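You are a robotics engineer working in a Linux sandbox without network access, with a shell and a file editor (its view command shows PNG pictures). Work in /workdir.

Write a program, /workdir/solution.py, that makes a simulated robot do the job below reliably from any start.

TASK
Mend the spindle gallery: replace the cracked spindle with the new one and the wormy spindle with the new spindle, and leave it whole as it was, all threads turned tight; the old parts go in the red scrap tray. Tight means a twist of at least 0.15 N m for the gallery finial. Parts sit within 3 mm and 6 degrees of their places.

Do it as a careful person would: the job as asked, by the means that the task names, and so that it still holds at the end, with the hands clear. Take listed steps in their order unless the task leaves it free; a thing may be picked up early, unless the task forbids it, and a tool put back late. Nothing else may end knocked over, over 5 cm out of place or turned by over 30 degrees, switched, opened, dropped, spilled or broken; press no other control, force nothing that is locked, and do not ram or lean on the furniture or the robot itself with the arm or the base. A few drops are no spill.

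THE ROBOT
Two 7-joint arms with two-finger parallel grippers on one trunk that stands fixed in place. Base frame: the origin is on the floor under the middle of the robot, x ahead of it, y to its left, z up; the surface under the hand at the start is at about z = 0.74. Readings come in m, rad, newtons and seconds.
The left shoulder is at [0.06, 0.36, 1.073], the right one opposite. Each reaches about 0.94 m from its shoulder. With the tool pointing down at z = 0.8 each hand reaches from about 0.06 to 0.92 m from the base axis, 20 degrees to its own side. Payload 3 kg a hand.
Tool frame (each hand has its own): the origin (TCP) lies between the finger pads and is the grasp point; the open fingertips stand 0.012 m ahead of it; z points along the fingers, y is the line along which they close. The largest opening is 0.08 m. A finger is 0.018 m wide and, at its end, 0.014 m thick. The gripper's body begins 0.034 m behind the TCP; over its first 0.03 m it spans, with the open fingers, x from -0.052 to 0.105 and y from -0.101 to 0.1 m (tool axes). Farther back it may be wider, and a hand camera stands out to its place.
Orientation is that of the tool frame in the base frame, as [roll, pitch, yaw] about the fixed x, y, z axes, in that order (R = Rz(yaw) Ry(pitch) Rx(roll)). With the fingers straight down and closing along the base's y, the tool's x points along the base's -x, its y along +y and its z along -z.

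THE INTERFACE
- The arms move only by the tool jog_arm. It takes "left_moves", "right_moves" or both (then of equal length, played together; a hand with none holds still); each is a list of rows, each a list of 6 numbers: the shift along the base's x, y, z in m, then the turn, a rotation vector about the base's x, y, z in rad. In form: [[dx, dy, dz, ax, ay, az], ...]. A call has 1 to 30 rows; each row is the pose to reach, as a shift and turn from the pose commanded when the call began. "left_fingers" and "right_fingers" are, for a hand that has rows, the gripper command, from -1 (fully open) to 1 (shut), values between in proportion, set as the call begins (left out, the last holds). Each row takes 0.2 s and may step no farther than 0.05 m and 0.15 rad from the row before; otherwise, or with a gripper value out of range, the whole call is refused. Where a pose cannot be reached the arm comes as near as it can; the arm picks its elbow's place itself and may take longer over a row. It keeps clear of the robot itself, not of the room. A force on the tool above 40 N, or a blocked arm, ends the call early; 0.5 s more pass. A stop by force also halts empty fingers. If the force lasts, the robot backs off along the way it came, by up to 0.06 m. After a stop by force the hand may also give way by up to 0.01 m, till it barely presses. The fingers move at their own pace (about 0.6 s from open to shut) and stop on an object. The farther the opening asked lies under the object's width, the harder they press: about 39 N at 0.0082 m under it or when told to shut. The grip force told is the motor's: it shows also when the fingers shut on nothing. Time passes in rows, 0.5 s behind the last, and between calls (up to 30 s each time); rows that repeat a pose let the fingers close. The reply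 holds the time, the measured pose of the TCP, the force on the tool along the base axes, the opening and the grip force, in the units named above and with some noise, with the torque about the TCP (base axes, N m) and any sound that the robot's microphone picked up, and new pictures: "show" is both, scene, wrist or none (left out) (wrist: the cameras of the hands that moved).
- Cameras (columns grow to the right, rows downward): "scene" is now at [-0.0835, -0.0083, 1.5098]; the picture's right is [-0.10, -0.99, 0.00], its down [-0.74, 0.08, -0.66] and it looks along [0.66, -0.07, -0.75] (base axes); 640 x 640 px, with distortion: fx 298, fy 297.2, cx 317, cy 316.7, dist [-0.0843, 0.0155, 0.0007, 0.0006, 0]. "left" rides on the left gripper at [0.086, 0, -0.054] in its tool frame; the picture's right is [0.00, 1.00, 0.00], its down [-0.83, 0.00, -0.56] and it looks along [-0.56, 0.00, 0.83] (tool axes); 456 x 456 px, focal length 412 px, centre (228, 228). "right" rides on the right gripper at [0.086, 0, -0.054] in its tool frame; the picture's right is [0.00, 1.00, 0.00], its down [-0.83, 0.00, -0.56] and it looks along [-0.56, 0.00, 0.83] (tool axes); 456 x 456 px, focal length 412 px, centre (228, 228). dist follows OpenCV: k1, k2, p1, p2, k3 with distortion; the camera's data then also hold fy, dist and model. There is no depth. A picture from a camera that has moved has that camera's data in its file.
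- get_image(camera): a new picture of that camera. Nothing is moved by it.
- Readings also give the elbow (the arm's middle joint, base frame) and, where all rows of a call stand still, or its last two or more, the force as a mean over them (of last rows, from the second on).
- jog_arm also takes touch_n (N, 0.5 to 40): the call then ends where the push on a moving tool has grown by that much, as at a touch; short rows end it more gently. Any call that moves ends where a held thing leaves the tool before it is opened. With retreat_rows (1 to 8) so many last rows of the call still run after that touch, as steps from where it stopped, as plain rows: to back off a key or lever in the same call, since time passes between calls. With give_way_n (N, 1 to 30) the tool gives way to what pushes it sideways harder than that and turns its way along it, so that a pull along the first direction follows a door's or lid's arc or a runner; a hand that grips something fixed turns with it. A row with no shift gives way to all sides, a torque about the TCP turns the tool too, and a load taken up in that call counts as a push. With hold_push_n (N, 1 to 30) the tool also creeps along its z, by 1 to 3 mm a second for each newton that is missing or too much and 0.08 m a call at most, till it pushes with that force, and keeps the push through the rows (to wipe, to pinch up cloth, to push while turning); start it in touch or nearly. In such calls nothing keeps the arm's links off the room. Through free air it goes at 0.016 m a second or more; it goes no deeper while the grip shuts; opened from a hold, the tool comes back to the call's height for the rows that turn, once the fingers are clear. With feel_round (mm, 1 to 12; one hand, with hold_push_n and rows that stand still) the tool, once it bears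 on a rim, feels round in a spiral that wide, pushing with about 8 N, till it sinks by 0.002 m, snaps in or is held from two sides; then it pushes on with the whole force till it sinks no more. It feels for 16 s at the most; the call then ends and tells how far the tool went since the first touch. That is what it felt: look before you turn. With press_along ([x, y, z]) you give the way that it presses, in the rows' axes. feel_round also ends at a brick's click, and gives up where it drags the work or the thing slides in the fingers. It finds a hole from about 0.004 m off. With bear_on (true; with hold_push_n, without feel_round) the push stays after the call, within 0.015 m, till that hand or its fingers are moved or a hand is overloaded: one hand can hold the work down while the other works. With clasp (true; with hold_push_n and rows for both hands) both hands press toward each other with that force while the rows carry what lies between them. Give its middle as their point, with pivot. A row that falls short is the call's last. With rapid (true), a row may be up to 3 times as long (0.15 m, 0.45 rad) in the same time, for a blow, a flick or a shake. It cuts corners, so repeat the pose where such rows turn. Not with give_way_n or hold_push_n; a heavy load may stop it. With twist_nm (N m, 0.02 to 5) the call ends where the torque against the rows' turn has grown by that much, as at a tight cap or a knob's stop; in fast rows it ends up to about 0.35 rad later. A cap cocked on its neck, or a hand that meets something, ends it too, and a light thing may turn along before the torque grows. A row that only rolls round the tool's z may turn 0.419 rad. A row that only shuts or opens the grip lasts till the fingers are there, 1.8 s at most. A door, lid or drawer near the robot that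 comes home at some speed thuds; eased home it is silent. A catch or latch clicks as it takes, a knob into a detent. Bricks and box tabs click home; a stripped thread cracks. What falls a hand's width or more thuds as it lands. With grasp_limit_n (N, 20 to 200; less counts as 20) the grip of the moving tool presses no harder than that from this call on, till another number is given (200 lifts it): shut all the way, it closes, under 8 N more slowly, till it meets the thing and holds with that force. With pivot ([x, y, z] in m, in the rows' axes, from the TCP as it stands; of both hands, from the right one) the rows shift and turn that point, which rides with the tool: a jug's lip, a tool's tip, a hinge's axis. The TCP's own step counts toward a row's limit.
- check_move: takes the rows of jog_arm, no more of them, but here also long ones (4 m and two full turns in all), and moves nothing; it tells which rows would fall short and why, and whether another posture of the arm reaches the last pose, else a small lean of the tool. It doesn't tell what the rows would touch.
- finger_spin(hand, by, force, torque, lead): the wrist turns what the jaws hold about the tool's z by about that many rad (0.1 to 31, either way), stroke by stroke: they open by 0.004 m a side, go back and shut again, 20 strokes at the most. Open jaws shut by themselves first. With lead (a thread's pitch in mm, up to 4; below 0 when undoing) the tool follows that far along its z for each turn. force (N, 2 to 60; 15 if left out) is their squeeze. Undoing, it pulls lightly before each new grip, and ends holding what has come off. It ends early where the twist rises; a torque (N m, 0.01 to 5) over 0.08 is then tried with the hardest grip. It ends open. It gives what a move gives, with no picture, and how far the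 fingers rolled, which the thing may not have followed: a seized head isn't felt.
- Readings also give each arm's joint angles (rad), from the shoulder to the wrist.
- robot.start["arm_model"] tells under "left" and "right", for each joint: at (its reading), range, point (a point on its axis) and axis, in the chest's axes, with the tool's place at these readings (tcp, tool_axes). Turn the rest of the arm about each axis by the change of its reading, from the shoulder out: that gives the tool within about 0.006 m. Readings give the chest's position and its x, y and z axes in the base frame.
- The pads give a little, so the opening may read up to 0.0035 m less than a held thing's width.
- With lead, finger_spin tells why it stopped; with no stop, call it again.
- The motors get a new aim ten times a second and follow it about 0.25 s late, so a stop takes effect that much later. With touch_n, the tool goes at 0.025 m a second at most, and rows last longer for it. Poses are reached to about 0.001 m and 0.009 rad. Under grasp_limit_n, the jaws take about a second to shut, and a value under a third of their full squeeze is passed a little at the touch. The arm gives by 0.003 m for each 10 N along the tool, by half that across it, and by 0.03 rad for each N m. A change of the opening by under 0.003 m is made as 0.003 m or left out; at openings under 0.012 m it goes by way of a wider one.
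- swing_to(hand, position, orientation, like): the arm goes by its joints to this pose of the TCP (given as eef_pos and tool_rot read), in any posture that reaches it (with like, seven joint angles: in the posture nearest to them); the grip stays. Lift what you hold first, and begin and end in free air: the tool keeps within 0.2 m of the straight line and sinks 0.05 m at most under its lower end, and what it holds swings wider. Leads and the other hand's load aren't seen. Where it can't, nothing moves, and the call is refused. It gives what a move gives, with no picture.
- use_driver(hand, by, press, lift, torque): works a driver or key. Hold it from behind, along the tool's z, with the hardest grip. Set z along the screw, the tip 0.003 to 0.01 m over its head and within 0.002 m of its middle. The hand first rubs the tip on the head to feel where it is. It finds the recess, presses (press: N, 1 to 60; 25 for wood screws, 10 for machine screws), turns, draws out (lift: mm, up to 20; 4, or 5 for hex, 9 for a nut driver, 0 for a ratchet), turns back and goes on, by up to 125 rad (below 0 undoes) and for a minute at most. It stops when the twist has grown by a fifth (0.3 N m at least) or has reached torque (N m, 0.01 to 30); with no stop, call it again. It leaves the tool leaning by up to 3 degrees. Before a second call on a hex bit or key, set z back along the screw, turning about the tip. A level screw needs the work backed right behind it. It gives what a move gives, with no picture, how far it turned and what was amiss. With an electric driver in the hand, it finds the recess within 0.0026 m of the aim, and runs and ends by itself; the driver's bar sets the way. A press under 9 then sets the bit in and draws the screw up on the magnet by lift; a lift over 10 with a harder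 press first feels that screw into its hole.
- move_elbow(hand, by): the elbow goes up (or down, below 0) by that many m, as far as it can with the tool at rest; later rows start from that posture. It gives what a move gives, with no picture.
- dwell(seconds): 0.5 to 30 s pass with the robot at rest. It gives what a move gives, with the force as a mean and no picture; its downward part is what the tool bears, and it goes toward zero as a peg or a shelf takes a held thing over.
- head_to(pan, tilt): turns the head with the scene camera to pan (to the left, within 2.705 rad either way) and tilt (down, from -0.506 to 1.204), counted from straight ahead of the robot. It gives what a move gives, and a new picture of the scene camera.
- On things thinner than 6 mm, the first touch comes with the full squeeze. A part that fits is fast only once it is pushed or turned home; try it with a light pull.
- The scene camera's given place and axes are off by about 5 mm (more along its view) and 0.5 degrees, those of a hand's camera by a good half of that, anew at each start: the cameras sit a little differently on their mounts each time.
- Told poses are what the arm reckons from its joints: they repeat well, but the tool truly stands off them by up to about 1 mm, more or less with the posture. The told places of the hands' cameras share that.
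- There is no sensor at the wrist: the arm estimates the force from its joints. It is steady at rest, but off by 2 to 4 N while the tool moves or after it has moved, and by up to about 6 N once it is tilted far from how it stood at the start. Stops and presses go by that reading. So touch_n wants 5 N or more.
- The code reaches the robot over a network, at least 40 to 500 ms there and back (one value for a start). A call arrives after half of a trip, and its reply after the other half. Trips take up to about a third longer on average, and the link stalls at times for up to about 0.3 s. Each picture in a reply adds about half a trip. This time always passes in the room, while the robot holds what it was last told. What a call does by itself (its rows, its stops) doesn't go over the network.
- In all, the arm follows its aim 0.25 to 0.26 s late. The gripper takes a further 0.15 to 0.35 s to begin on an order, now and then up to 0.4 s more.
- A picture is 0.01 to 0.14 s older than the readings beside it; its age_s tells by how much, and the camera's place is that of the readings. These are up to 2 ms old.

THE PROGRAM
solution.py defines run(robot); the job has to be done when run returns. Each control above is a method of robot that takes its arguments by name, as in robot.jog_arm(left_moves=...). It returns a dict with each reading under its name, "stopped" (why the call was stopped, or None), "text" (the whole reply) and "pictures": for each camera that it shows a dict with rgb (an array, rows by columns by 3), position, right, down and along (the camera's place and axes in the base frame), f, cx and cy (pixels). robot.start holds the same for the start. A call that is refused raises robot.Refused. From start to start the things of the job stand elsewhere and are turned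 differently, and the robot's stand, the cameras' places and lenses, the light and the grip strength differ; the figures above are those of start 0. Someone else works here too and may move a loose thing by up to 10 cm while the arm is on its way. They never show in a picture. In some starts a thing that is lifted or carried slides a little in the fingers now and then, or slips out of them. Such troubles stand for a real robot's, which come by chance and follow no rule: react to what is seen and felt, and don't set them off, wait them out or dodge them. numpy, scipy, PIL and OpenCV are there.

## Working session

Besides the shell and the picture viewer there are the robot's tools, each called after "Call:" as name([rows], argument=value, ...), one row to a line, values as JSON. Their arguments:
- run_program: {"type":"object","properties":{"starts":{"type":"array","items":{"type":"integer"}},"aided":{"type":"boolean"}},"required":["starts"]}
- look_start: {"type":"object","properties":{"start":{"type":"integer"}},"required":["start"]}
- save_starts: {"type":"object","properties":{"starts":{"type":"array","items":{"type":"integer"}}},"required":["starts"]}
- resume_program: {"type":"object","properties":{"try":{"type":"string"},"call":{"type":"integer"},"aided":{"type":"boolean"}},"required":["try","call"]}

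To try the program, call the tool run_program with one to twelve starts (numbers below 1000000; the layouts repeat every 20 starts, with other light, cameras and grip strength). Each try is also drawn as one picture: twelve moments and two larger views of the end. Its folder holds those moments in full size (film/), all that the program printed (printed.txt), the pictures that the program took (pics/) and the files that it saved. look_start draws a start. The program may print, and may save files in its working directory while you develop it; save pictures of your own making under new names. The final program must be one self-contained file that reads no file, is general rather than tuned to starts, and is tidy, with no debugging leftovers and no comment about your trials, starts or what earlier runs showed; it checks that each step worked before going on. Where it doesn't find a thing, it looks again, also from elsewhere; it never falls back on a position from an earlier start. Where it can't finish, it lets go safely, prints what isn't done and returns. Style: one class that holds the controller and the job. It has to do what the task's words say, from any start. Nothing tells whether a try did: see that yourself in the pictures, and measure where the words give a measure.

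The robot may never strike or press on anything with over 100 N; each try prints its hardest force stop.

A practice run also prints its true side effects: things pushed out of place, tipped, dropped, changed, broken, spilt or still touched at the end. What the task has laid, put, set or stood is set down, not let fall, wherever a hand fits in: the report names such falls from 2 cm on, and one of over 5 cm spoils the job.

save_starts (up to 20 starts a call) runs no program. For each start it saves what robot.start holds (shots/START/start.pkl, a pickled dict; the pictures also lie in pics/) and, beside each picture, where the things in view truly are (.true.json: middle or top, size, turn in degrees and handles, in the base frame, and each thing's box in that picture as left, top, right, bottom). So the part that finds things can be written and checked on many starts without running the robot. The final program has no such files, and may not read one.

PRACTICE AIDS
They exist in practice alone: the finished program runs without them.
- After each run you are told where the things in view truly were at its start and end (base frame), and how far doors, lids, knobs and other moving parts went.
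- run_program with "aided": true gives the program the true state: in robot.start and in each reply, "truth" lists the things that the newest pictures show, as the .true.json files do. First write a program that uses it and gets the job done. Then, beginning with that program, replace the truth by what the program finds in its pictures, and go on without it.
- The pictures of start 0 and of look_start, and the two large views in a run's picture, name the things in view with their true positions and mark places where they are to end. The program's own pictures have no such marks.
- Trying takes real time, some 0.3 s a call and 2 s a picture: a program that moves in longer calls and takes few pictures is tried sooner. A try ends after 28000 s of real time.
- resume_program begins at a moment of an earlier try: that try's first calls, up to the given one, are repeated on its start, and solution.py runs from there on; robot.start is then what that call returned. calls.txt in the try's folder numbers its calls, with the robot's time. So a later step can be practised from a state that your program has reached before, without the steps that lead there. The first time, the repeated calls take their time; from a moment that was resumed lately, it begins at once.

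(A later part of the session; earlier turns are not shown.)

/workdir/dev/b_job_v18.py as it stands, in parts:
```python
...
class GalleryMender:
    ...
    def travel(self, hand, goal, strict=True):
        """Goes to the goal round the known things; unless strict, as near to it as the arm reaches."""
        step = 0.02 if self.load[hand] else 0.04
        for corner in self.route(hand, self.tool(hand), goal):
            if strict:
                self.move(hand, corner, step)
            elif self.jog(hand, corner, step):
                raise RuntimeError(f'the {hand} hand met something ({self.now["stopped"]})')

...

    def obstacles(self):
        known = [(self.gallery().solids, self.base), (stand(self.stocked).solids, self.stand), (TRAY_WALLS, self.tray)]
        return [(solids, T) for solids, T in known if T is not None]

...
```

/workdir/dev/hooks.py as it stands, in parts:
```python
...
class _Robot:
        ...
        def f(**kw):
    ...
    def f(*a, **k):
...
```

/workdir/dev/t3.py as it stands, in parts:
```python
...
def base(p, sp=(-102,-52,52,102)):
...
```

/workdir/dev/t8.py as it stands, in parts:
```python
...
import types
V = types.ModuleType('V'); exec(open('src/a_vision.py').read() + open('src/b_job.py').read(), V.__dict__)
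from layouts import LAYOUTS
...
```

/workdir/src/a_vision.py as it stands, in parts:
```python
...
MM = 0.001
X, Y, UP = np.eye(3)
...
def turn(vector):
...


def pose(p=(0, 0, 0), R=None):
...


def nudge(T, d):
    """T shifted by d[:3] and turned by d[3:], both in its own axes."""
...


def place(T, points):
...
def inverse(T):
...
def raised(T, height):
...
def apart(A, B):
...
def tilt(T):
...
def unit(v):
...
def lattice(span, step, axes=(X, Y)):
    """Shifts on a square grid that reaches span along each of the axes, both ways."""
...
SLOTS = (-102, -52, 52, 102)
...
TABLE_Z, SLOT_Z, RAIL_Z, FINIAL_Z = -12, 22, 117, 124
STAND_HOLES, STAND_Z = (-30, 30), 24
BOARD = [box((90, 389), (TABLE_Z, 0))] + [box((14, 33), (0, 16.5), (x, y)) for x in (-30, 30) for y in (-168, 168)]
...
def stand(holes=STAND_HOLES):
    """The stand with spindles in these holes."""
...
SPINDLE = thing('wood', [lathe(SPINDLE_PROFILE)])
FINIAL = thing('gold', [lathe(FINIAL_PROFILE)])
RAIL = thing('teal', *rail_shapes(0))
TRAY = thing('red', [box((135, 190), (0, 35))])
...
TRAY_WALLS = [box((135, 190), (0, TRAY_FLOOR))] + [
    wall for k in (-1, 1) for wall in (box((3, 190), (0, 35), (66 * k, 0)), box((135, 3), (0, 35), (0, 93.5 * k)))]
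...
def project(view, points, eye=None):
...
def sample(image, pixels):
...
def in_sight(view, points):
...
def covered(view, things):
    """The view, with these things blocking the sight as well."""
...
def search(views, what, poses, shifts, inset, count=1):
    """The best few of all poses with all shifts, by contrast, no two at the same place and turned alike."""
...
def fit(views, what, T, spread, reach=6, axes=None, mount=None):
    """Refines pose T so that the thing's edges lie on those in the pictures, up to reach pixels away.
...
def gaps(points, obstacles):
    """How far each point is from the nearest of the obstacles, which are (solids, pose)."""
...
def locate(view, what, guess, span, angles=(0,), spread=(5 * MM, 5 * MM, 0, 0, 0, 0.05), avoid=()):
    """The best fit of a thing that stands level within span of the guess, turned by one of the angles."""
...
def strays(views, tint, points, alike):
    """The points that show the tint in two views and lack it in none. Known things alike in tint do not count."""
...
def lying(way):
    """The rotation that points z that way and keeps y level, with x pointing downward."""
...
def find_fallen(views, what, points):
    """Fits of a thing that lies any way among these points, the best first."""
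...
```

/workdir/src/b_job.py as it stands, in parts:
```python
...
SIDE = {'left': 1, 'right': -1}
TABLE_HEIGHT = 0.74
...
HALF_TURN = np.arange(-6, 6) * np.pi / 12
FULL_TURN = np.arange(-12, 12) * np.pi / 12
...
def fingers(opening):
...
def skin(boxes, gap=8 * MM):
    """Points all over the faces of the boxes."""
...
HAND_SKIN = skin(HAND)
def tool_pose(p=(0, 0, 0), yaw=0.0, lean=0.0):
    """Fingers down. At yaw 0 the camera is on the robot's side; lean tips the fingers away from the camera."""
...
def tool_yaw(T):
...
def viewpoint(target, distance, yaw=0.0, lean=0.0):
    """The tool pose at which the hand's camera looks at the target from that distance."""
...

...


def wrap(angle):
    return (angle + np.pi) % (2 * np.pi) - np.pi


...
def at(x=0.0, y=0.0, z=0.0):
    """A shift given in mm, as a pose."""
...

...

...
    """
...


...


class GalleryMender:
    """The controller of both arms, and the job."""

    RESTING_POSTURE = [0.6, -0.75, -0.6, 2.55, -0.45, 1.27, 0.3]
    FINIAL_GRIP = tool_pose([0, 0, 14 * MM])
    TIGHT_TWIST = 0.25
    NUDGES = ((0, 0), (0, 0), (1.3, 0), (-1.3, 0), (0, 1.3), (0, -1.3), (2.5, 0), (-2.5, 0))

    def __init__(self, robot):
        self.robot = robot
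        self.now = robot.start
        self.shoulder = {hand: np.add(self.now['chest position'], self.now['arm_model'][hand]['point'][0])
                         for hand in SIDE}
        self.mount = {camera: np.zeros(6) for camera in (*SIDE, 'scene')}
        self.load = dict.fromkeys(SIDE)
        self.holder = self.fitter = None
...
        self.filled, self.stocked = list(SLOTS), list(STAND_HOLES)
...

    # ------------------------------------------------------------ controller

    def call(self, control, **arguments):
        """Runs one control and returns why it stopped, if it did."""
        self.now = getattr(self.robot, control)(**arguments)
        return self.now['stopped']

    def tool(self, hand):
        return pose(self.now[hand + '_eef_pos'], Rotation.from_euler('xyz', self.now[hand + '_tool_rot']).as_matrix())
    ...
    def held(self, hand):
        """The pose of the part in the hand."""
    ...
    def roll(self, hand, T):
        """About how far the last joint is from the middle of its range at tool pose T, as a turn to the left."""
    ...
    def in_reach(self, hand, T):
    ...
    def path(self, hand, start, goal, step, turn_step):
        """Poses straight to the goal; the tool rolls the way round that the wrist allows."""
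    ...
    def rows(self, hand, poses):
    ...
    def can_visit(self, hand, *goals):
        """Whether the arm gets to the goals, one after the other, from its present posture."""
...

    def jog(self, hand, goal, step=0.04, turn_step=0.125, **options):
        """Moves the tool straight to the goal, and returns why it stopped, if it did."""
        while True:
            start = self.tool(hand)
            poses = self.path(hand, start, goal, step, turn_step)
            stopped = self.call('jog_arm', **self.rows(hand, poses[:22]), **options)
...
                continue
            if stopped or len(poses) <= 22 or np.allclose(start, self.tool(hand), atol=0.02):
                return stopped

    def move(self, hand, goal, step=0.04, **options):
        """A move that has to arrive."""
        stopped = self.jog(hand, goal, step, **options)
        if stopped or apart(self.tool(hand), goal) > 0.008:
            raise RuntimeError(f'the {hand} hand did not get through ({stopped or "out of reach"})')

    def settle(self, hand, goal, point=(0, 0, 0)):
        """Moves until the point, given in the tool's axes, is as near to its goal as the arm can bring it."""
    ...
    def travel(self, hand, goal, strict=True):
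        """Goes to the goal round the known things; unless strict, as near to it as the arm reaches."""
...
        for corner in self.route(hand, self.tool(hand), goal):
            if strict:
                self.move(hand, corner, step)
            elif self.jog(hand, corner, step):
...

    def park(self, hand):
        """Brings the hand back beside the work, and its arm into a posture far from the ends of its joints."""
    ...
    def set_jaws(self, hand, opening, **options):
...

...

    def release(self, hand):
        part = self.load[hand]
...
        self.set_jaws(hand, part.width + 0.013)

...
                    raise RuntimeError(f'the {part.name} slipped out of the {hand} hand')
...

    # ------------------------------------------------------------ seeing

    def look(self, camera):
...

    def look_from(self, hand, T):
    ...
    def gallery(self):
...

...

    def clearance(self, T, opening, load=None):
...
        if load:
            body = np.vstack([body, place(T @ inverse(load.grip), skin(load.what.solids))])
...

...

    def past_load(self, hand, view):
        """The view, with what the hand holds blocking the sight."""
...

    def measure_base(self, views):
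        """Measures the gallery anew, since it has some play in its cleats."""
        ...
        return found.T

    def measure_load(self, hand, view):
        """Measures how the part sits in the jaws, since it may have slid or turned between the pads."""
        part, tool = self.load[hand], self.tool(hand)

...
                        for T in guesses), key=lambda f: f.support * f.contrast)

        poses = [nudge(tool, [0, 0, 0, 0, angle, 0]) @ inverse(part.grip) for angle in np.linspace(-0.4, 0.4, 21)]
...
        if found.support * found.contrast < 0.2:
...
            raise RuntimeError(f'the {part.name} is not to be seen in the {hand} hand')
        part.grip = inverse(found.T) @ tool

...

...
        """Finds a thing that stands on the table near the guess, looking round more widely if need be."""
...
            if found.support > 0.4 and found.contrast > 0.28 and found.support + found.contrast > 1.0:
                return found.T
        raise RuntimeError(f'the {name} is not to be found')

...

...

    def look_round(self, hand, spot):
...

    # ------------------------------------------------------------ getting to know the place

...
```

```bash
cd /workdir && cp src/b_job.py dev/b_job_v18.py && python3 - <<'E'
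s=open('src/b_job.py').read()
def rep(a,b,n=1):
    global s
    assert s.count(a)==n,(a,s.count(a))
    s=s.replace(a,b)
def section(start,end,new):
    global s
    a=s.index(start); b=s.index(end,a) if end else len(s)
    s=s[:a]+new+s[b:]

rep('''def wrap(angle):''','''def grip_lean(grip):
    """The lean of a tool pose that is given in a part's axes."""
    return float(np.arctan2(-grip[2, 0], -grip[2, 2]))


def wrap(angle):''')
rep('''class GalleryMender:''','''def make_part(name, what, widths, holds, leans, slack=3, shaft=np.eye(4)):
    """A thing to be moved, with the ways to hold it.

    The jaws close across its shaft's z, to one of the widths, at one of the holds along it. To be put in its
    place it has to be held by the first width, within slack of the first hold, and with a lean between the
    leans. home tells that it is still, or again, in its seat; T is its pose while it lies loose.
    """
    return NS(name=name, what=what, widths=np.array(widths) * MM, holds=np.array(holds) * MM, leans=leans,
              slack=slack * MM, shaft=shaft, width=widths[0] * MM, home=True, T=None)


def make_spindle(name, scrap=False):
    return make_part(name, SPINDLE, (19, 21), (83, 37, 4), None if scrap else (0.2, 1.05))


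class GalleryMender:''')

section("    def __init__(self, robot):","    # ------------------------------------------------------------ controller",'''    def __init__(self, robot):
        self.robot = robot
        self.now = robot.start
        self.shoulder = {hand: np.add(self.now['chest position'], self.now['arm_model'][hand]['point'][0])
                         for hand in SIDE}
        self.mount = {camera: np.zeros(6) for camera in (*SIDE, 'scene')}
        self.load = dict.fromkeys(SIDE)
        self.holder = self.fitter = None
        self.base = self.stand = self.tray = self.stud = None
        self.table, self.table_views = TABLE_HEIGHT, []
        self.filled, self.stocked = list(SLOTS), list(STAND_HOLES)
        self.finial = make_part('finial', FINIAL, (26,), (5,), (-0.05, 0.05))
        self.rail = make_part('top rail', RAIL, (34, 14), (0, 25, -25, 50, -50, 75, -75), (1.4, 1.75), slack=80,
                              shaft=pose(R=np.array([-UP, -X, Y]).T))
        self.old = [make_spindle(name, scrap=True) for name in ('cracked spindle', 'wormy spindle')]
        self.undone = {f'the {part.name} {goal}' for part in self.old for goal in ('scrapped', 'replaced')}

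''')

section("    def jog(self, hand","    def move(self",'''    def jog(self, hand, goal, step=0.04, turn_step=0.125, **options):
        """Moves the tool straight to the goal, and returns why it stopped, if it did."""
        while True:
            start = self.tool(hand)
            poses = self.path(hand, start, goal, step, turn_step)
            stopped = self.call('jog_arm', **self.rows(hand, poses[:22]), **options)
            if self.check_loads(hand):
                continue
            if stopped or len(poses) <= 22 or np.allclose(start, self.tool(hand), atol=0.02):
                return stopped

''')
rep('''        step = 0.02 if self.load[hand] else 0.04
''','''        step = 0.04 if self.load[hand] in (None, self.rail) else 0.025
''')
section("    def grasp(self, hand","    # ------------------------------------------------------------ seeing",'''    def grasp(self, hand, part, grip):
        """Shuts the jaws on the part; grip is the tool's pose in the part's axes."""
        self.set_jaws(hand, 0.0, grasp_limit_n=200)
        width = min(part.widths, key=lambda width: abs(width - MM - self.opening(hand)))
        if abs(width - MM - self.opening(hand)) > 4 * MM:
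            self.set_jaws(hand, min(0.08, max(part.widths[0], self.opening(hand)) + 0.014))
            raise RuntimeError(f'the jaws did not get a proper hold of the {part.name}')
        part.grip = nudge(grip, [0, inverse(grip)[1, 3], 0, 0, 0, 0])
        part.width, part.home, part.T, self.load[hand] = width, False, None, part
        part.hang = max(0.03, self.tool(hand)[2, 3] - place(self.held(hand), skin(part.what.solids))[:, 2].min())

    def release(self, hand):
        part = self.load[hand]
        part.last_seen, self.load[hand] = self.held(hand), None
        self.set_jaws(hand, part.width + 0.013)

    def check_loads(self, busy):
        """Notes parts that have slipped out of the jaws. Tells whether the last call was cut short by that."""
        cut_short = 'left the tool' in (self.now['stopped'] or '')
        if cut_short:
            self.call('dwell', seconds=1.0)
        for hand, part in self.load.items():
            if part and self.opening(hand) < 5 * MM:
                part.last_seen, self.load[hand] = self.held(hand), None
                if hand == busy:
                    raise RuntimeError(f'the {part.name} slipped out of the {hand} hand')
                print(f'The {part.name} slipped out of the {hand} hand; it will be picked up again.')
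        return cut_short

''')

section("    def obstacles(self):","    def measure_base",'''    def obstacles(self, tint=None):
        """The known things as (solids, pose); with a tint, only the fixed ones of that colour."""
        whole = self.gallery()
        teal = whole.solids[:whole.tinted]
        known = [('teal', teal, self.base), ('wood', whole.solids[len(teal):], self.base),
                 ('wood', stand(self.stocked).solids, self.stand), ('red', TRAY_WALLS, self.tray)]
        known += [(None, part.what.solids, part.T) for part in (self.finial, self.rail, *self.old)]
        return [(solids, T) for colour, solids, T in known if T is not None and tint in (None, colour)]

    def clearance(self, T, opening, load=None):
        """How near the hand, and its load if given, come to the known things; the fingers may come a bit nearer."""
        body, tips, things = place(T, HAND_SKIN), place(T, skin(fingers(opening), 5 * MM)), self.obstacles()
        if load:
            body = np.vstack([body, place(T @ inverse(load.grip), skin(load.what.solids))])
        return min(gaps(body, things).min(), gaps(tips, things).min() + 2.5 * MM, body[:, 2].min() - self.table)

    def has_room(self, hand, T, opening, margin=3 * MM):
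        """Whether the hand can come down to tool pose T."""
        return (self.in_reach(hand, T) and place(T, skin(fingers(opening), 1.0))[:, 2].min() > self.table + 0.5 * MM
                and all(self.clearance(raised(T, height), opening) > margin for height in (0, 0.02, 0.05, 0.09)))

    def past_load(self, hand, view):
        """The view, with what the hand holds blocking the sight."""
        return covered(view, [(self.load[hand].what.solids, self.held(hand))] if self.load[hand] else [])

''')

section("    def measure_load(","    # ------------------------------------------------------------ getting to know",'''    def measure_load(self, hand, view):
        """Measures how the part sits in the jaws, since it may have slid or turned between the pads."""
        part, tool = self.load[hand], self.tool(hand)

        def best_fit(guesses):
            return max((fit([view], part.what, T, [3 * MM, 0.7 * MM, 3 * MM, 0.005, 0.04, 0.005], axes=tool)
                        for T in guesses), key=lambda f: f.support * f.contrast)

        poses = [nudge(tool, [0, 0, 0, 0, angle, 0]) @ inverse(part.grip) for angle in np.linspace(-0.4, 0.4, 21)]
        shifts = lattice(0.018, 1.5 * MM, tool[:3, [0, 2]].T)
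        found = best_fit([self.held(hand), *search([view], part.what, poses, shifts, 1.5 * MM, count=3)])
        found = best_fit(pose(tool[:3, 0] * x * MM) @ found.T for x in range(-8, 9, 2))
        if found.support * found.contrast < 0.2:
            self.check_loads(hand)
            raise RuntimeError(f'the {part.name} is not to be seen in the {hand} hand')
        part.grip = inverse(found.T) @ tool

    def spots_round(self, T, step):
        """Spots on the table under T and round it, the nearest first, but none far behind the gallery."""
        spots = T[:3, 3] * [1, 1, 0] + self.table * UP + sorted(lattice(step, step), key=np.linalg.norm)
        return [spots[0], *spots[1:][place(inverse(self.base), spots[1:])[:, 0] < 0.08]]

    def seek(self, hand, name, what, guess, angles):
        """Finds a thing that stands on the table near the guess, looking round more widely if need be."""
        for spot in self.spots_round(guess, 0.16):
            view = self.past_load(hand, self.look_from(hand, viewpoint(spot + 0.03 * UP, 0.36, lean=-0.15)))
            found = locate(view, what, pose(spot), 0.14, angles, avoid=[(BOARD, self.base)])
            if found.support > 0.4 and found.contrast > 0.28 and found.support + found.contrast > 1.0:
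                return found.T
        raise RuntimeError(f'the {name} is not to be found')

    def seek_tray(self, hand):
        scrap = [part for part in self.old if self.in_tray(part)]
        before, self.tray = self.tray, self.seek(hand, 'scrap tray', TRAY, self.tray, HALF_TURN)
        for part in scrap:
            part.T = pose(self.tray[:3, 3] - before[:3, 3]) @ part.T

    def seek_stand(self, hand):
        self.stand = self.seek(hand, 'stand of the new spindles', stand(self.stocked), self.stand, FULL_TURN)

    def look_round(self, hand, spot):
        """Views of a spot on the table from several sides."""
        self.set_jaws(hand, 0.08)
        self.table_views = [
            covered(self.look_from(hand, viewpoint(spot + 0.03 * UP, 0.4, yaw * SIDE[hand], lean)), self.obstacles())
            for yaw, lean in ((0.0, 0.1), (1.3, 0.0), (0.0, -0.45), (-1.5, 0.0))]
        return self.table_views

    def find(self, hand, part):
        """Finds a part that lies loose, whichever way, near where it was last seen."""
        part.T, what = None, part.what
        others = [other.T for other in self.old if other.T is not None and other.what is what]
        room = (lattice(0.26, 5 * MM)[:, None] + np.arange(5, 165, 5)[:, None] * MM * UP).reshape(-1, 3)
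        for spot in self.spots_round(part.last_seen, 0.2):
            views = [uncovered(view, what) for view in self.look_round(hand, spot)]
            for found in find_fallen(views, what, strays(views, what.tint, spot + room, self.obstacles(what.tint))):
                if (found.support > 0.58 and found.contrast > 0.25
                        and all(apart(found.T @ at(z=44), T @ at(z=44)) > 0.008 for T in others)):
                    part.T = part.last_seen = pose(found.T[:3, 3]) if tilt(found.T) < 0.12 and what is FINIAL else found.T
                    return
        raise RuntimeError(f'the {part.name} is not to be found')

    # ------------------------------------------------------------ loose parts

    def misfit(self, part, grip):
        """How far a grip is from one with which the part can be put in its place."""
        grip = inverse(part.shaft) @ grip
        lean = grip_lean(grip)
        if not part.leans:
            return max(0.0, 0.55 - abs(lean))
        crossing = grip[2, 3] - grip[0, 3] * np.tan(np.pi / 2 - lean) if abs(lean) > 0.15 else part.holds[0]
        return (max(0.0, part.leans[0] - lean, lean - part.leans[1])
                + 20 * max(0.0, abs(crossing - part.holds[0]) - part.slack))

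    def plan_grip(self, hand, part, T):
        """The handiest grip on a part at pose T for which there is room. Jaws that close askew turn it straight."""
        shaft, options = T @ part.shaft, []
        if part is self.rail and shaft[:3, 2] @ self.base[:3, 1] * SIDE[hand] > 0:
            shaft = nudge(shaft, [0, 0, 0, np.pi, 0, 0])
        axis = shaft[:3, 2]
        for yaw, lean, hold, back in itertools.product(FULL_TURN + np.arctan2(axis[1], axis[0]), np.arange(-5, 6) * 0.15,
                                                       part.holds, (0, 3, 6, 9, 12)):
            goal = tool_pose(place(shaft, hold * UP), yaw, lean) @ at(z=-back)
            x, y, z = axis @ goal[:3, :3]
            skew = np.arcsin(min(abs(y), 1.0))
            if skew < (1.1 if part.what is SPINDLE else 0.2) and back * np.hypot(x, y) < (7 if part is self.finial else 10):
                grip = part.shaft @ tool_pose(hold * UP, 0, np.arctan2(-x, -z)) @ at(z=-back)
                cost = (self.misfit(part, grip) + 4 * skew + 0.4 * abs(lean) + 0.02 * back + 0.05 * abs(self.roll(hand, goal))
                        + (10 * abs(hold) if part is self.rail else 0))
                opening = min(0.08, (part.widths.max() + 0.018 * np.sin(skew)) / np.cos(skew) + 0.011)
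                options.append(NS(cost=cost, goal=goal, grip=grip, opening=opening))
        options.sort(key=lambda option: option.cost)
        for margin in (7 * MM, 3 * MM):
            for option in options:
                if margin > 3 * MM and option.cost > options[0].cost + 0.5:
                    break
                if self.has_room(hand, option.goal, option.opening, margin) and self.can_visit(hand, option.goal):
                    return option
        raise RuntimeError(f'there is no room to grip the {part.name} where it lies')

    def pick_up(self, hand, part):
        """Grips and lifts a part that has been found."""
        T, part.T = part.T, None
        self.park(hand)
        plan = self.plan_grip(hand, part, T)
        self.set_jaws(hand, plan.opening)
        view = covered(self.look_from(hand, raised(plan.goal, 0.05)), self.obstacles())
        found = fit([view], part.what, T, np.repeat([2 * MM, 0.02], 3), 10)
        if found.support < 0.35 or found.contrast < 0.15:
            raise RuntimeError(f'the {part.name} is no longer where it was seen')
        goal = pose((place(found.T @ inverse(T), plan.goal[:3, 3]) - plan.goal[:3, 3]) * [1, 1, 0]) @ plan.goal
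        self.jog(hand, goal, 0.01, touch_n=7)
        short = self.tool(hand)[2, 3] - goal[2, 3]
        if short > 5 * MM:
            raise RuntimeError(f'the {hand} hand does not get down to the {part.name}')
        self.settle(hand, raised(goal, short + MM if self.now['stopped'] else 0))
        self.grasp(hand, part, plan.grip @ inverse(goal) @ self.tool(hand))
        self.move(hand, raised(self.tool(hand), 0.03), 0.005, touch_n=20)

    def hold(self, hand, part):
        """Sees to it that the hand holds the part so that it can be put in its place, changing the grip if need be."""
        for _ in range(4):
            if not self.load[hand]:
                self.find(hand, part)
                self.pick_up(hand, part)
            if self.misfit(part, part.grip) < 0.15 and part.width < part.widths[0] + 3 * MM < part.width + 6 * MM:
                return
            self.lay_aside(hand)
        raise RuntimeError(f'the {part.name} cannot be brought into a proper grip')

    def is_bare(self, points):
        """Whether the last views of the table show nothing but its even top under these points."""
        points, seen = points * [1, 1, 0] + self.table * UP, False
        for view in self.table_views:
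            pixels = project(view, points[in_sight(view, points)])
            if len(pixels) > 0.8 * len(points):
                shade, seen = sample(view.rgb, pixels).sum(1), True
                if sample(view.tints['plain'], pixels).mean() < 0.9 or shade.std() > 0.2 * shade.mean():
                    return False
        return seen

    def free_place(self, hand):
        """A tool pose that sets the finial upright, or a spindle level, on bare table where it can be gripped well."""
        part = self.load[hand]
        lean, stands = grip_lean(part.grip), part is self.finial
        lean = np.clip(lean if stands else lean - np.sign(lean) * np.pi / 2, -0.75, 0.42)
        middle = place(self.base, [-0.13, 0, TABLE_Z * MM])
        spots = middle + lattice(0.32, 0.02)
        spots = spots[(gaps(spots, self.obstacles()) > 0.025) & (place(inverse(self.base), spots)[:, 0] < 0)]
        merit = np.minimum(gaps(spots, self.obstacles()), 0.045) - 0.1 * np.linalg.norm(spots - middle, axis=1)
        for spot in spots[np.argsort(-merit)][:250]:
            poses = [tool_pose(spot, yaw, lean) for yaw in FULL_TURN[::2]]
            for T in sorted(poses, key=lambda T: abs(self.roll(hand, T))):
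                body = place(T @ inverse(part.grip), skin(part.what.solids))
                tips = place(T, skin(fingers(part.width + 0.013), 1.0))
                T = raised(T, self.table + MM - np.vstack([body, tips])[:, 2].min())
                rest = T @ inverse(part.grip)
                if stands:
                    again = pose(spot, turn(UP * tool_yaw(T))) @ self.FINIAL_GRIP
                else:
                    again = pose(rest[:3, 3] * [1, 1, 0] + (self.table + 0.01) * UP,
                                 lying(unit(rest[:3, 2] * [1, 1, 0]))) @ tool_pose([0, 0, 83 * MM], 0, 0.97) @ at(z=-9)
                low = np.vstack([place(P, HAND_SKIN) for P in (T, again)])
                ground = (body[::12, None] + lattice(0.012, 0.012)).reshape(-1, 3)
                if (gaps(body, self.obstacles()).min() > 0.015 and all(self.has_room(hand, P, 0.04, 0.01) for P in (T, again))
                        and self.is_bare(np.vstack([ground, low[low[:, 2] < self.table + 0.042][::4]]))
                        and self.can_visit(hand, T)):
                    return T
        raise RuntimeError(f'there is no free place for the {part.name}')

    def lay_aside(self, hand):
        """Sets the load down on the table. A rail that is held on edge is then tipped over on to its face."""
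        part = self.load[hand]
        goal = raised(self.aside(hand), (TABLE_Z - RAIL_Z - 20) * MM) if part is self.rail else self.free_place(hand)
        self.travel(hand, raised(goal, 0.04))
        if not self.jog(hand, raised(goal, -0.012), 0.01, touch_n=6):
            raise RuntimeError(f'the {part.name} did not meet the table')
        self.release(hand)
        if part is self.rail and part.width < part.widths[0]:
            self.set_jaws(hand, 0.08)
            self.move(hand, pose(self.tool(hand)[:3, 3] * [1, 1, 0] + (self.table + 0.036) * UP, goal[:3, :3]))
            self.jog(hand, self.tool(hand) @ at(y=55), 0.005, touch_n=10)
        self.move(hand, raised(self.tool(hand), 0.05), 0.015)

''')
open('src/b_job.py','w').write(s)
E
grep -n "def \|# ----" src/b_job.py | sed -n 55,110p
```

```text
377:    def plan_grip(self, hand, part, T):
403:    def pick_up(self, hand, part):
422:    def hold(self, hand, part):
433:    def is_bare(self, points):
444:    def free_place(self, hand):
473:    def lay_aside(self, hand):
487:    # ------------------------------------------------------------ getting to know the place
489:    def survey(self):
511:    def feel_height(self, hand):
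523:    def calibrate(self, hand, poses):
548:    def rate_spindles(self, hand, yaw=0.0):
557:    def examine(self):
578:    # ------------------------------------------------------------ the finial
580:    def round_poses(self, hand, T):
585:    def centre_on_finial(self, hand, centre):
600:    def unscrew_finial(self):
619:    def draw_finial_off(self):
635:    def free_spot(self, hand):
652:    def best_pose(self, hand, poses, opening, enough=0.02):
658:    def set_finial_down(self):
666:    def fetch_finial(self):
681:    def find_stud(self, hand):
688:    def start_finial(self, centre):
706:    def tighten_finial(self, centre):
717:    def turn_finial_hard(self, hand):
729:    # ------------------------------------------------------------ the rail
731:    def lift_rail(self):
746:    def refit_rail(self):
762:    # ------------------------------------------------------------ the spindles
764:    def spindle_grip(self, stops, leans):
772:    def take_spindle(self, part, T, grip):
785:    def porch(self, slot):
789:    def draw_out(self, hand):
792:    def tray_pose(self, hand):
814:    def lay_in_tray(self):
829:    def count_scrap(self):
840:    def insert_spindle(self, slot):
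863:    # ------------------------------------------------------------ the job
865:    def persist(self, hand, step, *arguments):
876:    def scrap_spindle(self, part, slot):
890:    def fit_spindle(self, part, slot):
904:    def run(self):
924:def run(robot):
```

```bash
cd /workdir && wc -l src/*.py dev/hooks.py && cat dev/build.sh && sed -n 1,330p src/b_job.py
```

```text
  490 src/a_vision.py
  925 src/b_job.py
   87 dev/hooks.py
 1502 total
#!/bin/bash
cd /workdir
cat src/a_vision.py src/b_job.py > solution.py
[ "$1" = final ] || cat dev/hooks.py >> solution.py
for f in "${@:2}"; do cat $f >> solution.py; done
python3 -m py_compile solution.py && wc -l solution.py; rm -rf __pycache__; date


# ---------------------------------------------------------------- the robot

SIDE = {'left': 1, 'right': -1}
TABLE_HEIGHT = 0.74
FINGERTIP = 12
STUD_LENGTH = 6
HALF_TURN = np.arange(-6, 6) * np.pi / 12
FULL_TURN = np.arange(-12, 12) * np.pi / 12

# The hand behind its fingers, in the tool's axes: body, connector, camera, its bracket, grip handle, wrist.
HAND = [box((42, 204), (-112, -34)), box((26, 34), (-83, -44), (-40, 0)), box((39, 30), (-85, -47), (93.5, 0)),
        box((55, 16), (-100, -70), (52.5, 0)), box((110, 180), (-152, -112)), box((90, 90), (-270, -152))]
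CAMERA = pose([0.086, 0, -0.054], np.array([Y, [-0.8276, 0, -0.5613], [-0.5613, 0, 0.8276]]).T)


def fingers(opening):
    half = opening / MM / 2
    return [part for k in (-1, 1) for part in (box((19, 15), (-12, 12.5), (0, k * (half + 7))),
                                               box((23, 25), (-34, -10), (0, k * (half + 13))))]


def skin(boxes, gap=8 * MM):
    """Points all over the faces of the boxes."""
    points = []
    for s in boxes:
        lines = [np.linspace(a, b, int((b - a) / gap) + 2) for a, b in zip(s.low, s.high)]
        grid = np.array(list(itertools.product(*lines)))
        points.append(grid[((grid == s.low) | (grid == s.high)).any(1)])
    return np.vstack(points)


HAND_SKIN = skin(HAND)


def tool_pose(p=(0, 0, 0), yaw=0.0, lean=0.0):
    """Fingers down. At yaw 0 the camera is on the robot's side; lean tips the fingers away from the camera."""
    return pose(p, turn(UP * yaw) @ turn(-Y * lean) @ np.diag([-1.0, 1.0, -1.0]))


def tool_yaw(T):
    return float(np.arctan2(-T[0, 1], T[1, 1]))


def viewpoint(target, distance, yaw=0.0, lean=0.0):
    """The tool pose at which the hand's camera looks at the target from that distance."""
    T = tool_pose(yaw=yaw, lean=lean)
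    return pose(target - place(T @ CAMERA, UP * distance)) @ T


def grip_lean(grip):
    """The lean of a tool pose that is given in a part's axes."""
    return float(np.arctan2(-grip[2, 0], -grip[2, 2]))


def wrap(angle):
    return (angle + np.pi) % (2 * np.pi) - np.pi


def upright(T):
    return pose(T[:3, 3], turn(UP * heading(T)))


def at(x=0.0, y=0.0, z=0.0):
    """A shift given in mm, as a pose."""
    return pose(np.array([x, y, z]) * MM)


def make_part(name, what, widths, holds, leans, slack=3, shaft=np.eye(4)):
    """A thing to be moved, with the ways to hold it.

    The jaws close across its shaft's z, to one of the widths, at one of the holds along it. To be put in its
    place it has to be held by the first width, within slack of the first hold, and with a lean between the
    leans. home tells that it is still, or again, in its seat; T is its pose while it lies loose.
    """
    return NS(name=name, what=what, widths=np.array(widths) * MM, holds=np.array(holds) * MM, leans=leans,
              slack=slack * MM, shaft=shaft, width=widths[0] * MM, home=True, T=None)


def make_spindle(name, scrap=False):
    return make_part(name, SPINDLE, (19, 21), (83, 37, 4), None if scrap else (0.2, 1.05))


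class GalleryMender:
    """The controller of both arms, and the job."""

    RESTING_POSTURE = [0.6, -0.75, -0.6, 2.55, -0.45, 1.27, 0.3]
    FINIAL_GRIP = tool_pose([0, 0, 14 * MM])
    TIGHT_TWIST = 0.25
    NUDGES = ((0, 0), (0, 0), (1.3, 0), (-1.3, 0), (0, 1.3), (0, -1.3), (2.5, 0), (-2.5, 0))

    def __init__(self, robot):
        self.robot = robot
        self.now = robot.start
        self.shoulder = {hand: np.add(self.now['chest position'], self.now['arm_model'][hand]['point'][0])
                         for hand in SIDE}
        self.mount = {camera: np.zeros(6) for camera in (*SIDE, 'scene')}
        self.load = dict.fromkeys(SIDE)
        self.holder = self.fitter = None
        self.base = self.stand = self.tray = self.stud = None
        self.table, self.table_views = TABLE_HEIGHT, []
        self.filled, self.stocked = list(SLOTS), list(STAND_HOLES)
        self.finial = make_part('finial', FINIAL, (26,), (5,), (-0.05, 0.05))
        self.rail = make_part('top rail', RAIL, (34, 14), (0, 25, -25, 50, -50, 75, -75), (1.4, 1.75), slack=80,
                              shaft=pose(R=np.array([-UP, -X, Y]).T))
        self.old = [make_spindle(name, scrap=True) for name in ('cracked spindle', 'wormy spindle')]
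        self.undone = {f'the {part.name} {goal}' for part in self.old for goal in ('scrapped', 'replaced')}

    # ------------------------------------------------------------ controller

    def call(self, control, **arguments):
        """Runs one control and returns why it stopped, if it did."""
        self.now = getattr(self.robot, control)(**arguments)
        return self.now['stopped']

    def tool(self, hand):
        return pose(self.now[hand + '_eef_pos'], Rotation.from_euler('xyz', self.now[hand + '_tool_rot']).as_matrix())

    def opening(self, hand):
        return self.now[hand + '_opening']

    def held(self, hand):
        """The pose of the part in the hand."""
        return self.tool(hand) @ inverse(self.load[hand].grip)

    def bearing(self, hand, T):
        way = T[:3, 3] - self.shoulder[hand]
        return np.arctan2(way[1], way[0])

    def roll(self, hand, T):
        """About how far the last joint is from the middle of its range at tool pose T, as a turn to the left."""
        return wrap(tool_yaw(T) - self.bearing(hand, T) + SIDE[hand] * np.pi / 4)

    def in_reach(self, hand, T):
        way = place(T, -0.21 * UP) - self.shoulder[hand]
        along = way @ T[:3, 2]
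        stretch = np.hypot(along, np.linalg.norm(way - along * T[:3, 2]) - 0.088)
        return 0.2 < stretch < 0.705 and abs(self.roll(hand, T)) < 2.75

    def path(self, hand, start, goal, step, turn_step):
        """Poses straight to the goal; the tool rolls the way round that the wrist allows."""
        axis = np.cross(start[:3, 2], goal[:3, 2])
        swing = unit(axis) * np.arctan2(np.linalg.norm(axis), start[:3, 2] @ goal[:3, 2])
        twist = heading(inverse(pose(R=turn(swing)) @ start) @ goal)
        allowed = self.roll(hand, start) + self.bearing(hand, start) - self.roll(hand, goal) - self.bearing(hand, goal)
        twist = allowed + wrap(twist - allowed)
        count = int(max(apart(start, goal) / step, np.hypot(twist, np.linalg.norm(swing)) / turn_step)) + 1
        return [pose((1 - k) * start[:3, 3] + k * goal[:3, 3], turn(swing * k) @ start[:3, :3] @ turn(UP * twist * k))
                for k in np.arange(1, count + 1) / count]

    def rows(self, hand, poses):
        tool = self.tool(hand)
        return {hand + '_moves': [[*map(float, T[:3, 3] - tool[:3, 3]),
                                   *map(float, Rotation.from_matrix(T[:3, :3] @ tool[:3, :3].T).as_rotvec())]
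                                  for T in poses]}

    def route(self, hand, start, goal):
        """The corners of a way to the goal: over the gallery, or with a load no higher than need be."""
        part = self.load[hand]
        top = self.table + (0.172 if self.finial.home else 0.152) + (part.hang if part else 0.03)
        for height in [*np.arange(min(start[2, 3], goal[2, 3]) if part else top, top, 0.02), top]:
            ends = [raised(end, height - end[2, 3]) if end[2, 3] < height - 0.005 else end for end in (start, goal)]
            if height == top or all(self.clearance(T, part.width, part) > 0.008
                                    for T in self.path(hand, *ends, 0.015, 0.1)):
                return [end for end in ends if end is not start and end is not goal] + [goal]

    def can_visit(self, hand, *goals):
        """Whether the arm gets to the goals, one after the other, from its present posture."""
        poses = [self.tool(hand)]
        for goal in goals:
            for corner in self.route(hand, poses[-1], goal):
                poses += self.path(hand, poses[-1], corner, 1.0, 0.7)
        return 'every row is in reach' in self.robot.check_move(**self.rows(hand, poses[1:31]))['text']

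    def jog(self, hand, goal, step=0.04, turn_step=0.125, **options):
        """Moves the tool straight to the goal, and returns why it stopped, if it did."""
        while True:
            start = self.tool(hand)
            poses = self.path(hand, start, goal, step, turn_step)
            stopped = self.call('jog_arm', **self.rows(hand, poses[:22]), **options)
            if self.check_loads(hand):
                continue
            if stopped or len(poses) <= 22 or np.allclose(start, self.tool(hand), atol=0.02):
                return stopped

    def move(self, hand, goal, step=0.04, **options):
        """A move that has to arrive."""
        stopped = self.jog(hand, goal, step, **options)
        if stopped or apart(self.tool(hand), goal) > 0.008:
            raise RuntimeError(f'the {hand} hand did not get through ({stopped or "out of reach"})')

    def settle(self, hand, goal, point=(0, 0, 0)):
        """Moves until the point, given in the tool's axes, is as near to its goal as the arm can bring it."""
        self.move(hand, goal, 0.02)
        for _ in range(4):
            tool = self.tool(hand)
            miss = place(goal, point) - place(tool, point)
            askew = Rotation.from_matrix(goal[:3, :3] @ tool[:3, :3].T).magnitude()
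            if np.linalg.norm(miss[:2]) < 0.3 * MM and abs(miss[2]) < 0.7 * MM and askew < 0.006:
                break
            self.move(hand, goal if askew >= 0.006 else pose(miss) @ tool)

    def travel(self, hand, goal, strict=True):
        """Goes to the goal round the known things; unless strict, as near to it as the arm reaches."""
        step = 0.04 if self.load[hand] in (None, self.rail) else 0.025
        for corner in self.route(hand, self.tool(hand), goal):
            if strict:
                self.move(hand, corner, step)
            elif self.jog(hand, corner, step):
                raise RuntimeError(f'the {hand} hand met something ({self.now["stopped"]})')

    def park(self, hand):
        """Brings the hand back beside the work, and its arm into a posture far from the ends of its joints."""
        self.travel(hand, tool_pose([0.42, 0.41 * SIDE[hand], 1.1]), strict=False)
        if np.abs(np.subtract(self.now[hand + '_joint angles'], self.RESTING_POSTURE)).max() > 0.3:
            self.call('swing_to', hand=hand, position=[0.42, 0.41 * SIDE[hand], 1.1], orientation=[np.pi, 0.0, np.pi],
                      like=self.RESTING_POSTURE)

    def set_jaws(self, hand, opening, **options):
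        self.call('jog_arm', **{hand + '_moves': [[0.0] * 6], hand + '_fingers': float(1 - opening / 0.04)}, **options)

    def grasp(self, hand, part, grip):
        """Shuts the jaws on the part; grip is the tool's pose in the part's axes."""
        self.set_jaws(hand, 0.0, grasp_limit_n=200)
        width = min(part.widths, key=lambda width: abs(width - MM - self.opening(hand)))
        if abs(width - MM - self.opening(hand)) > 4 * MM:
            self.set_jaws(hand, min(0.08, max(part.widths[0], self.opening(hand)) + 0.014))
            raise RuntimeError(f'the jaws did not get a proper hold of the {part.name}')
        part.grip = nudge(grip, [0, inverse(grip)[1, 3], 0, 0, 0, 0])
        part.width, part.home, part.T, self.load[hand] = width, False, None, part
        part.hang = max(0.03, self.tool(hand)[2, 3] - place(self.held(hand), skin(part.what.solids))[:, 2].min())

    def release(self, hand):
        part = self.load[hand]
        part.last_seen, self.load[hand] = self.held(hand), None
        self.set_jaws(hand, part.width + 0.013)

    def check_loads(self, busy):
        """Notes parts that have slipped out of the jaws. Tells whether the last call was cut short by that."""
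        cut_short = 'left the tool' in (self.now['stopped'] or '')
        if cut_short:
            self.call('dwell', seconds=1.0)
        for hand, part in self.load.items():
            if part and self.opening(hand) < 5 * MM:
                part.last_seen, self.load[hand] = self.held(hand), None
                if hand == busy:
                    raise RuntimeError(f'the {part.name} slipped out of the {hand} hand')
                print(f'The {part.name} slipped out of the {hand} hand; it will be picked up again.')
        return cut_short

    # ------------------------------------------------------------ seeing

    def look(self, camera):
        picture = self.robot.get_image(camera=camera)['pictures'][camera]
        covers = [(fingers(self.opening(hand)) + ([] if hand == camera else HAND), self.tool(hand)) for hand in SIDE]
        return make_view(picture, self.mount[camera], covers)

    def look_from(self, hand, T):
        self.travel(hand, T, strict=False)
        return self.look(hand)

    def look_at_gallery(self, hand, point, distance, yaw=0.0, lean=0.0):
        return self.look_from(hand, self.base @ viewpoint(np.array(point) * MM, distance, yaw, lean))

    def gallery(self):
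        return gallery(self.filled, self.rail.home, self.finial.home)

    def obstacles(self, tint=None):
        """The known things as (solids, pose); with a tint, only the fixed ones of that colour."""
        whole = self.gallery()
        teal = whole.solids[:whole.tinted]
        known = [('teal', teal, self.base), ('wood', whole.solids[len(teal):], self.base),
                 ('wood', stand(self.stocked).solids, self.stand), ('red', TRAY_WALLS, self.tray)]
        known += [(None, part.what.solids, part.T) for part in (self.finial, self.rail, *self.old)]
        return [(solids, T) for colour, solids, T in known if T is not None and tint in (None, colour)]

    def clearance(self, T, opening, load=None):
        """How near the hand, and its load if given, come to the known things; the fingers may come a bit nearer."""
        body, tips, things = place(T, HAND_SKIN), place(T, skin(fingers(opening), 5 * MM)), self.obstacles()
        if load:
            body = np.vstack([body, place(T @ inverse(load.grip), skin(load.what.solids))])
        return min(gaps(body, things).min(), gaps(tips, things).min() + 2.5 * MM, body[:, 2].min() - self.table)

    def has_room(self, hand, T, opening, margin=3 * MM):
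        """Whether the hand can come down to tool pose T."""
        return (self.in_reach(hand, T) and place(T, skin(fingers(opening), 1.0))[:, 2].min() > self.table + 0.5 * MM
                and all(self.clearance(raised(T, height), opening) > margin for height in (0, 0.02, 0.05, 0.09)))

    def past_load(self, hand, view):
        """The view, with what the hand holds blocking the sight."""
        return covered(view, [(self.load[hand].what.solids, self.held(hand))] if self.load[hand] else [])

    def measure_base(self, views):
        """Measures the gallery anew, since it has some play in its cleats."""
        found = max((fit(views, self.gallery(), self.base @ at(x, y), [2 * MM, 2 * MM, MM, 0.002, 0.002, 0.006])
                     for x, y in ((0, 0), (2, 0), (-2, 0), (0, 2), (0, -2))), key=lambda f: f.support)
        if found.support < 0.45:
            raise RuntimeError('the gallery is not to be seen where it stood')
        self.base = upright(found.T)
        return found.T

    def measure_load(self, hand, view):
        """Measures how the part sits in the jaws, since it may have slid or turned between the pads."""
        part, tool = self.load[hand], self.tool(hand)

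        def best_fit(guesses):
            return max((fit([view], part.what, T, [3 * MM, 0.7 * MM, 3 * MM, 0.005, 0.04, 0.005], axes=tool)
                        for T in guesses), key=lambda f: f.support * f.contrast)

        poses = [nudge(tool, [0, 0, 0, 0, angle, 0]) @ inverse(part.grip) for angle in np.linspace(-0.4, 0.4, 21)]
        shifts = lattice(0.018, 1.5 * MM, tool[:3, [0, 2]].T)
        found = best_fit([self.held(hand), *search([view], part.what, poses, shifts, 1.5 * MM, count=3)])
        found = best_fit(pose(tool[:3, 0] * x * MM) @ found.T for x in range(-8, 9, 2))
        if found.support * found.contrast < 0.2:
            self.check_loads(hand)
            raise RuntimeError(f'the {part.name} is not to be seen in the {hand} hand')
        part.grip = inverse(found.T) @ tool

    def spots_round(self, T, step):
        """Spots on the table under T and round it, the nearest first, but none far behind the gallery."""
        spots = T[:3, 3] * [1, 1, 0] + self.table * UP + sorted(lattice(step, step), key=np.linalg.norm)
        return [spots[0], *spots[1:][place(inverse(self.base), spots[1:])[:, 0] < 0.08]]

    def seek(self, hand, name, what, guess, angles):
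        """Finds a thing that stands on the table near the guess, looking round more widely if need be."""
        for spot in self.spots_round(guess, 0.16):
            view = self.past_load(hand, self.look_from(hand, viewpoint(spot + 0.03 * UP, 0.36, lean=-0.15)))
            found = locate(view, what, pose(spot), 0.14, angles, avoid=[(BOARD, self.base)])
            if found.support > 0.4 and found.contrast > 0.28 and found.support + found.contrast > 1.0:
```

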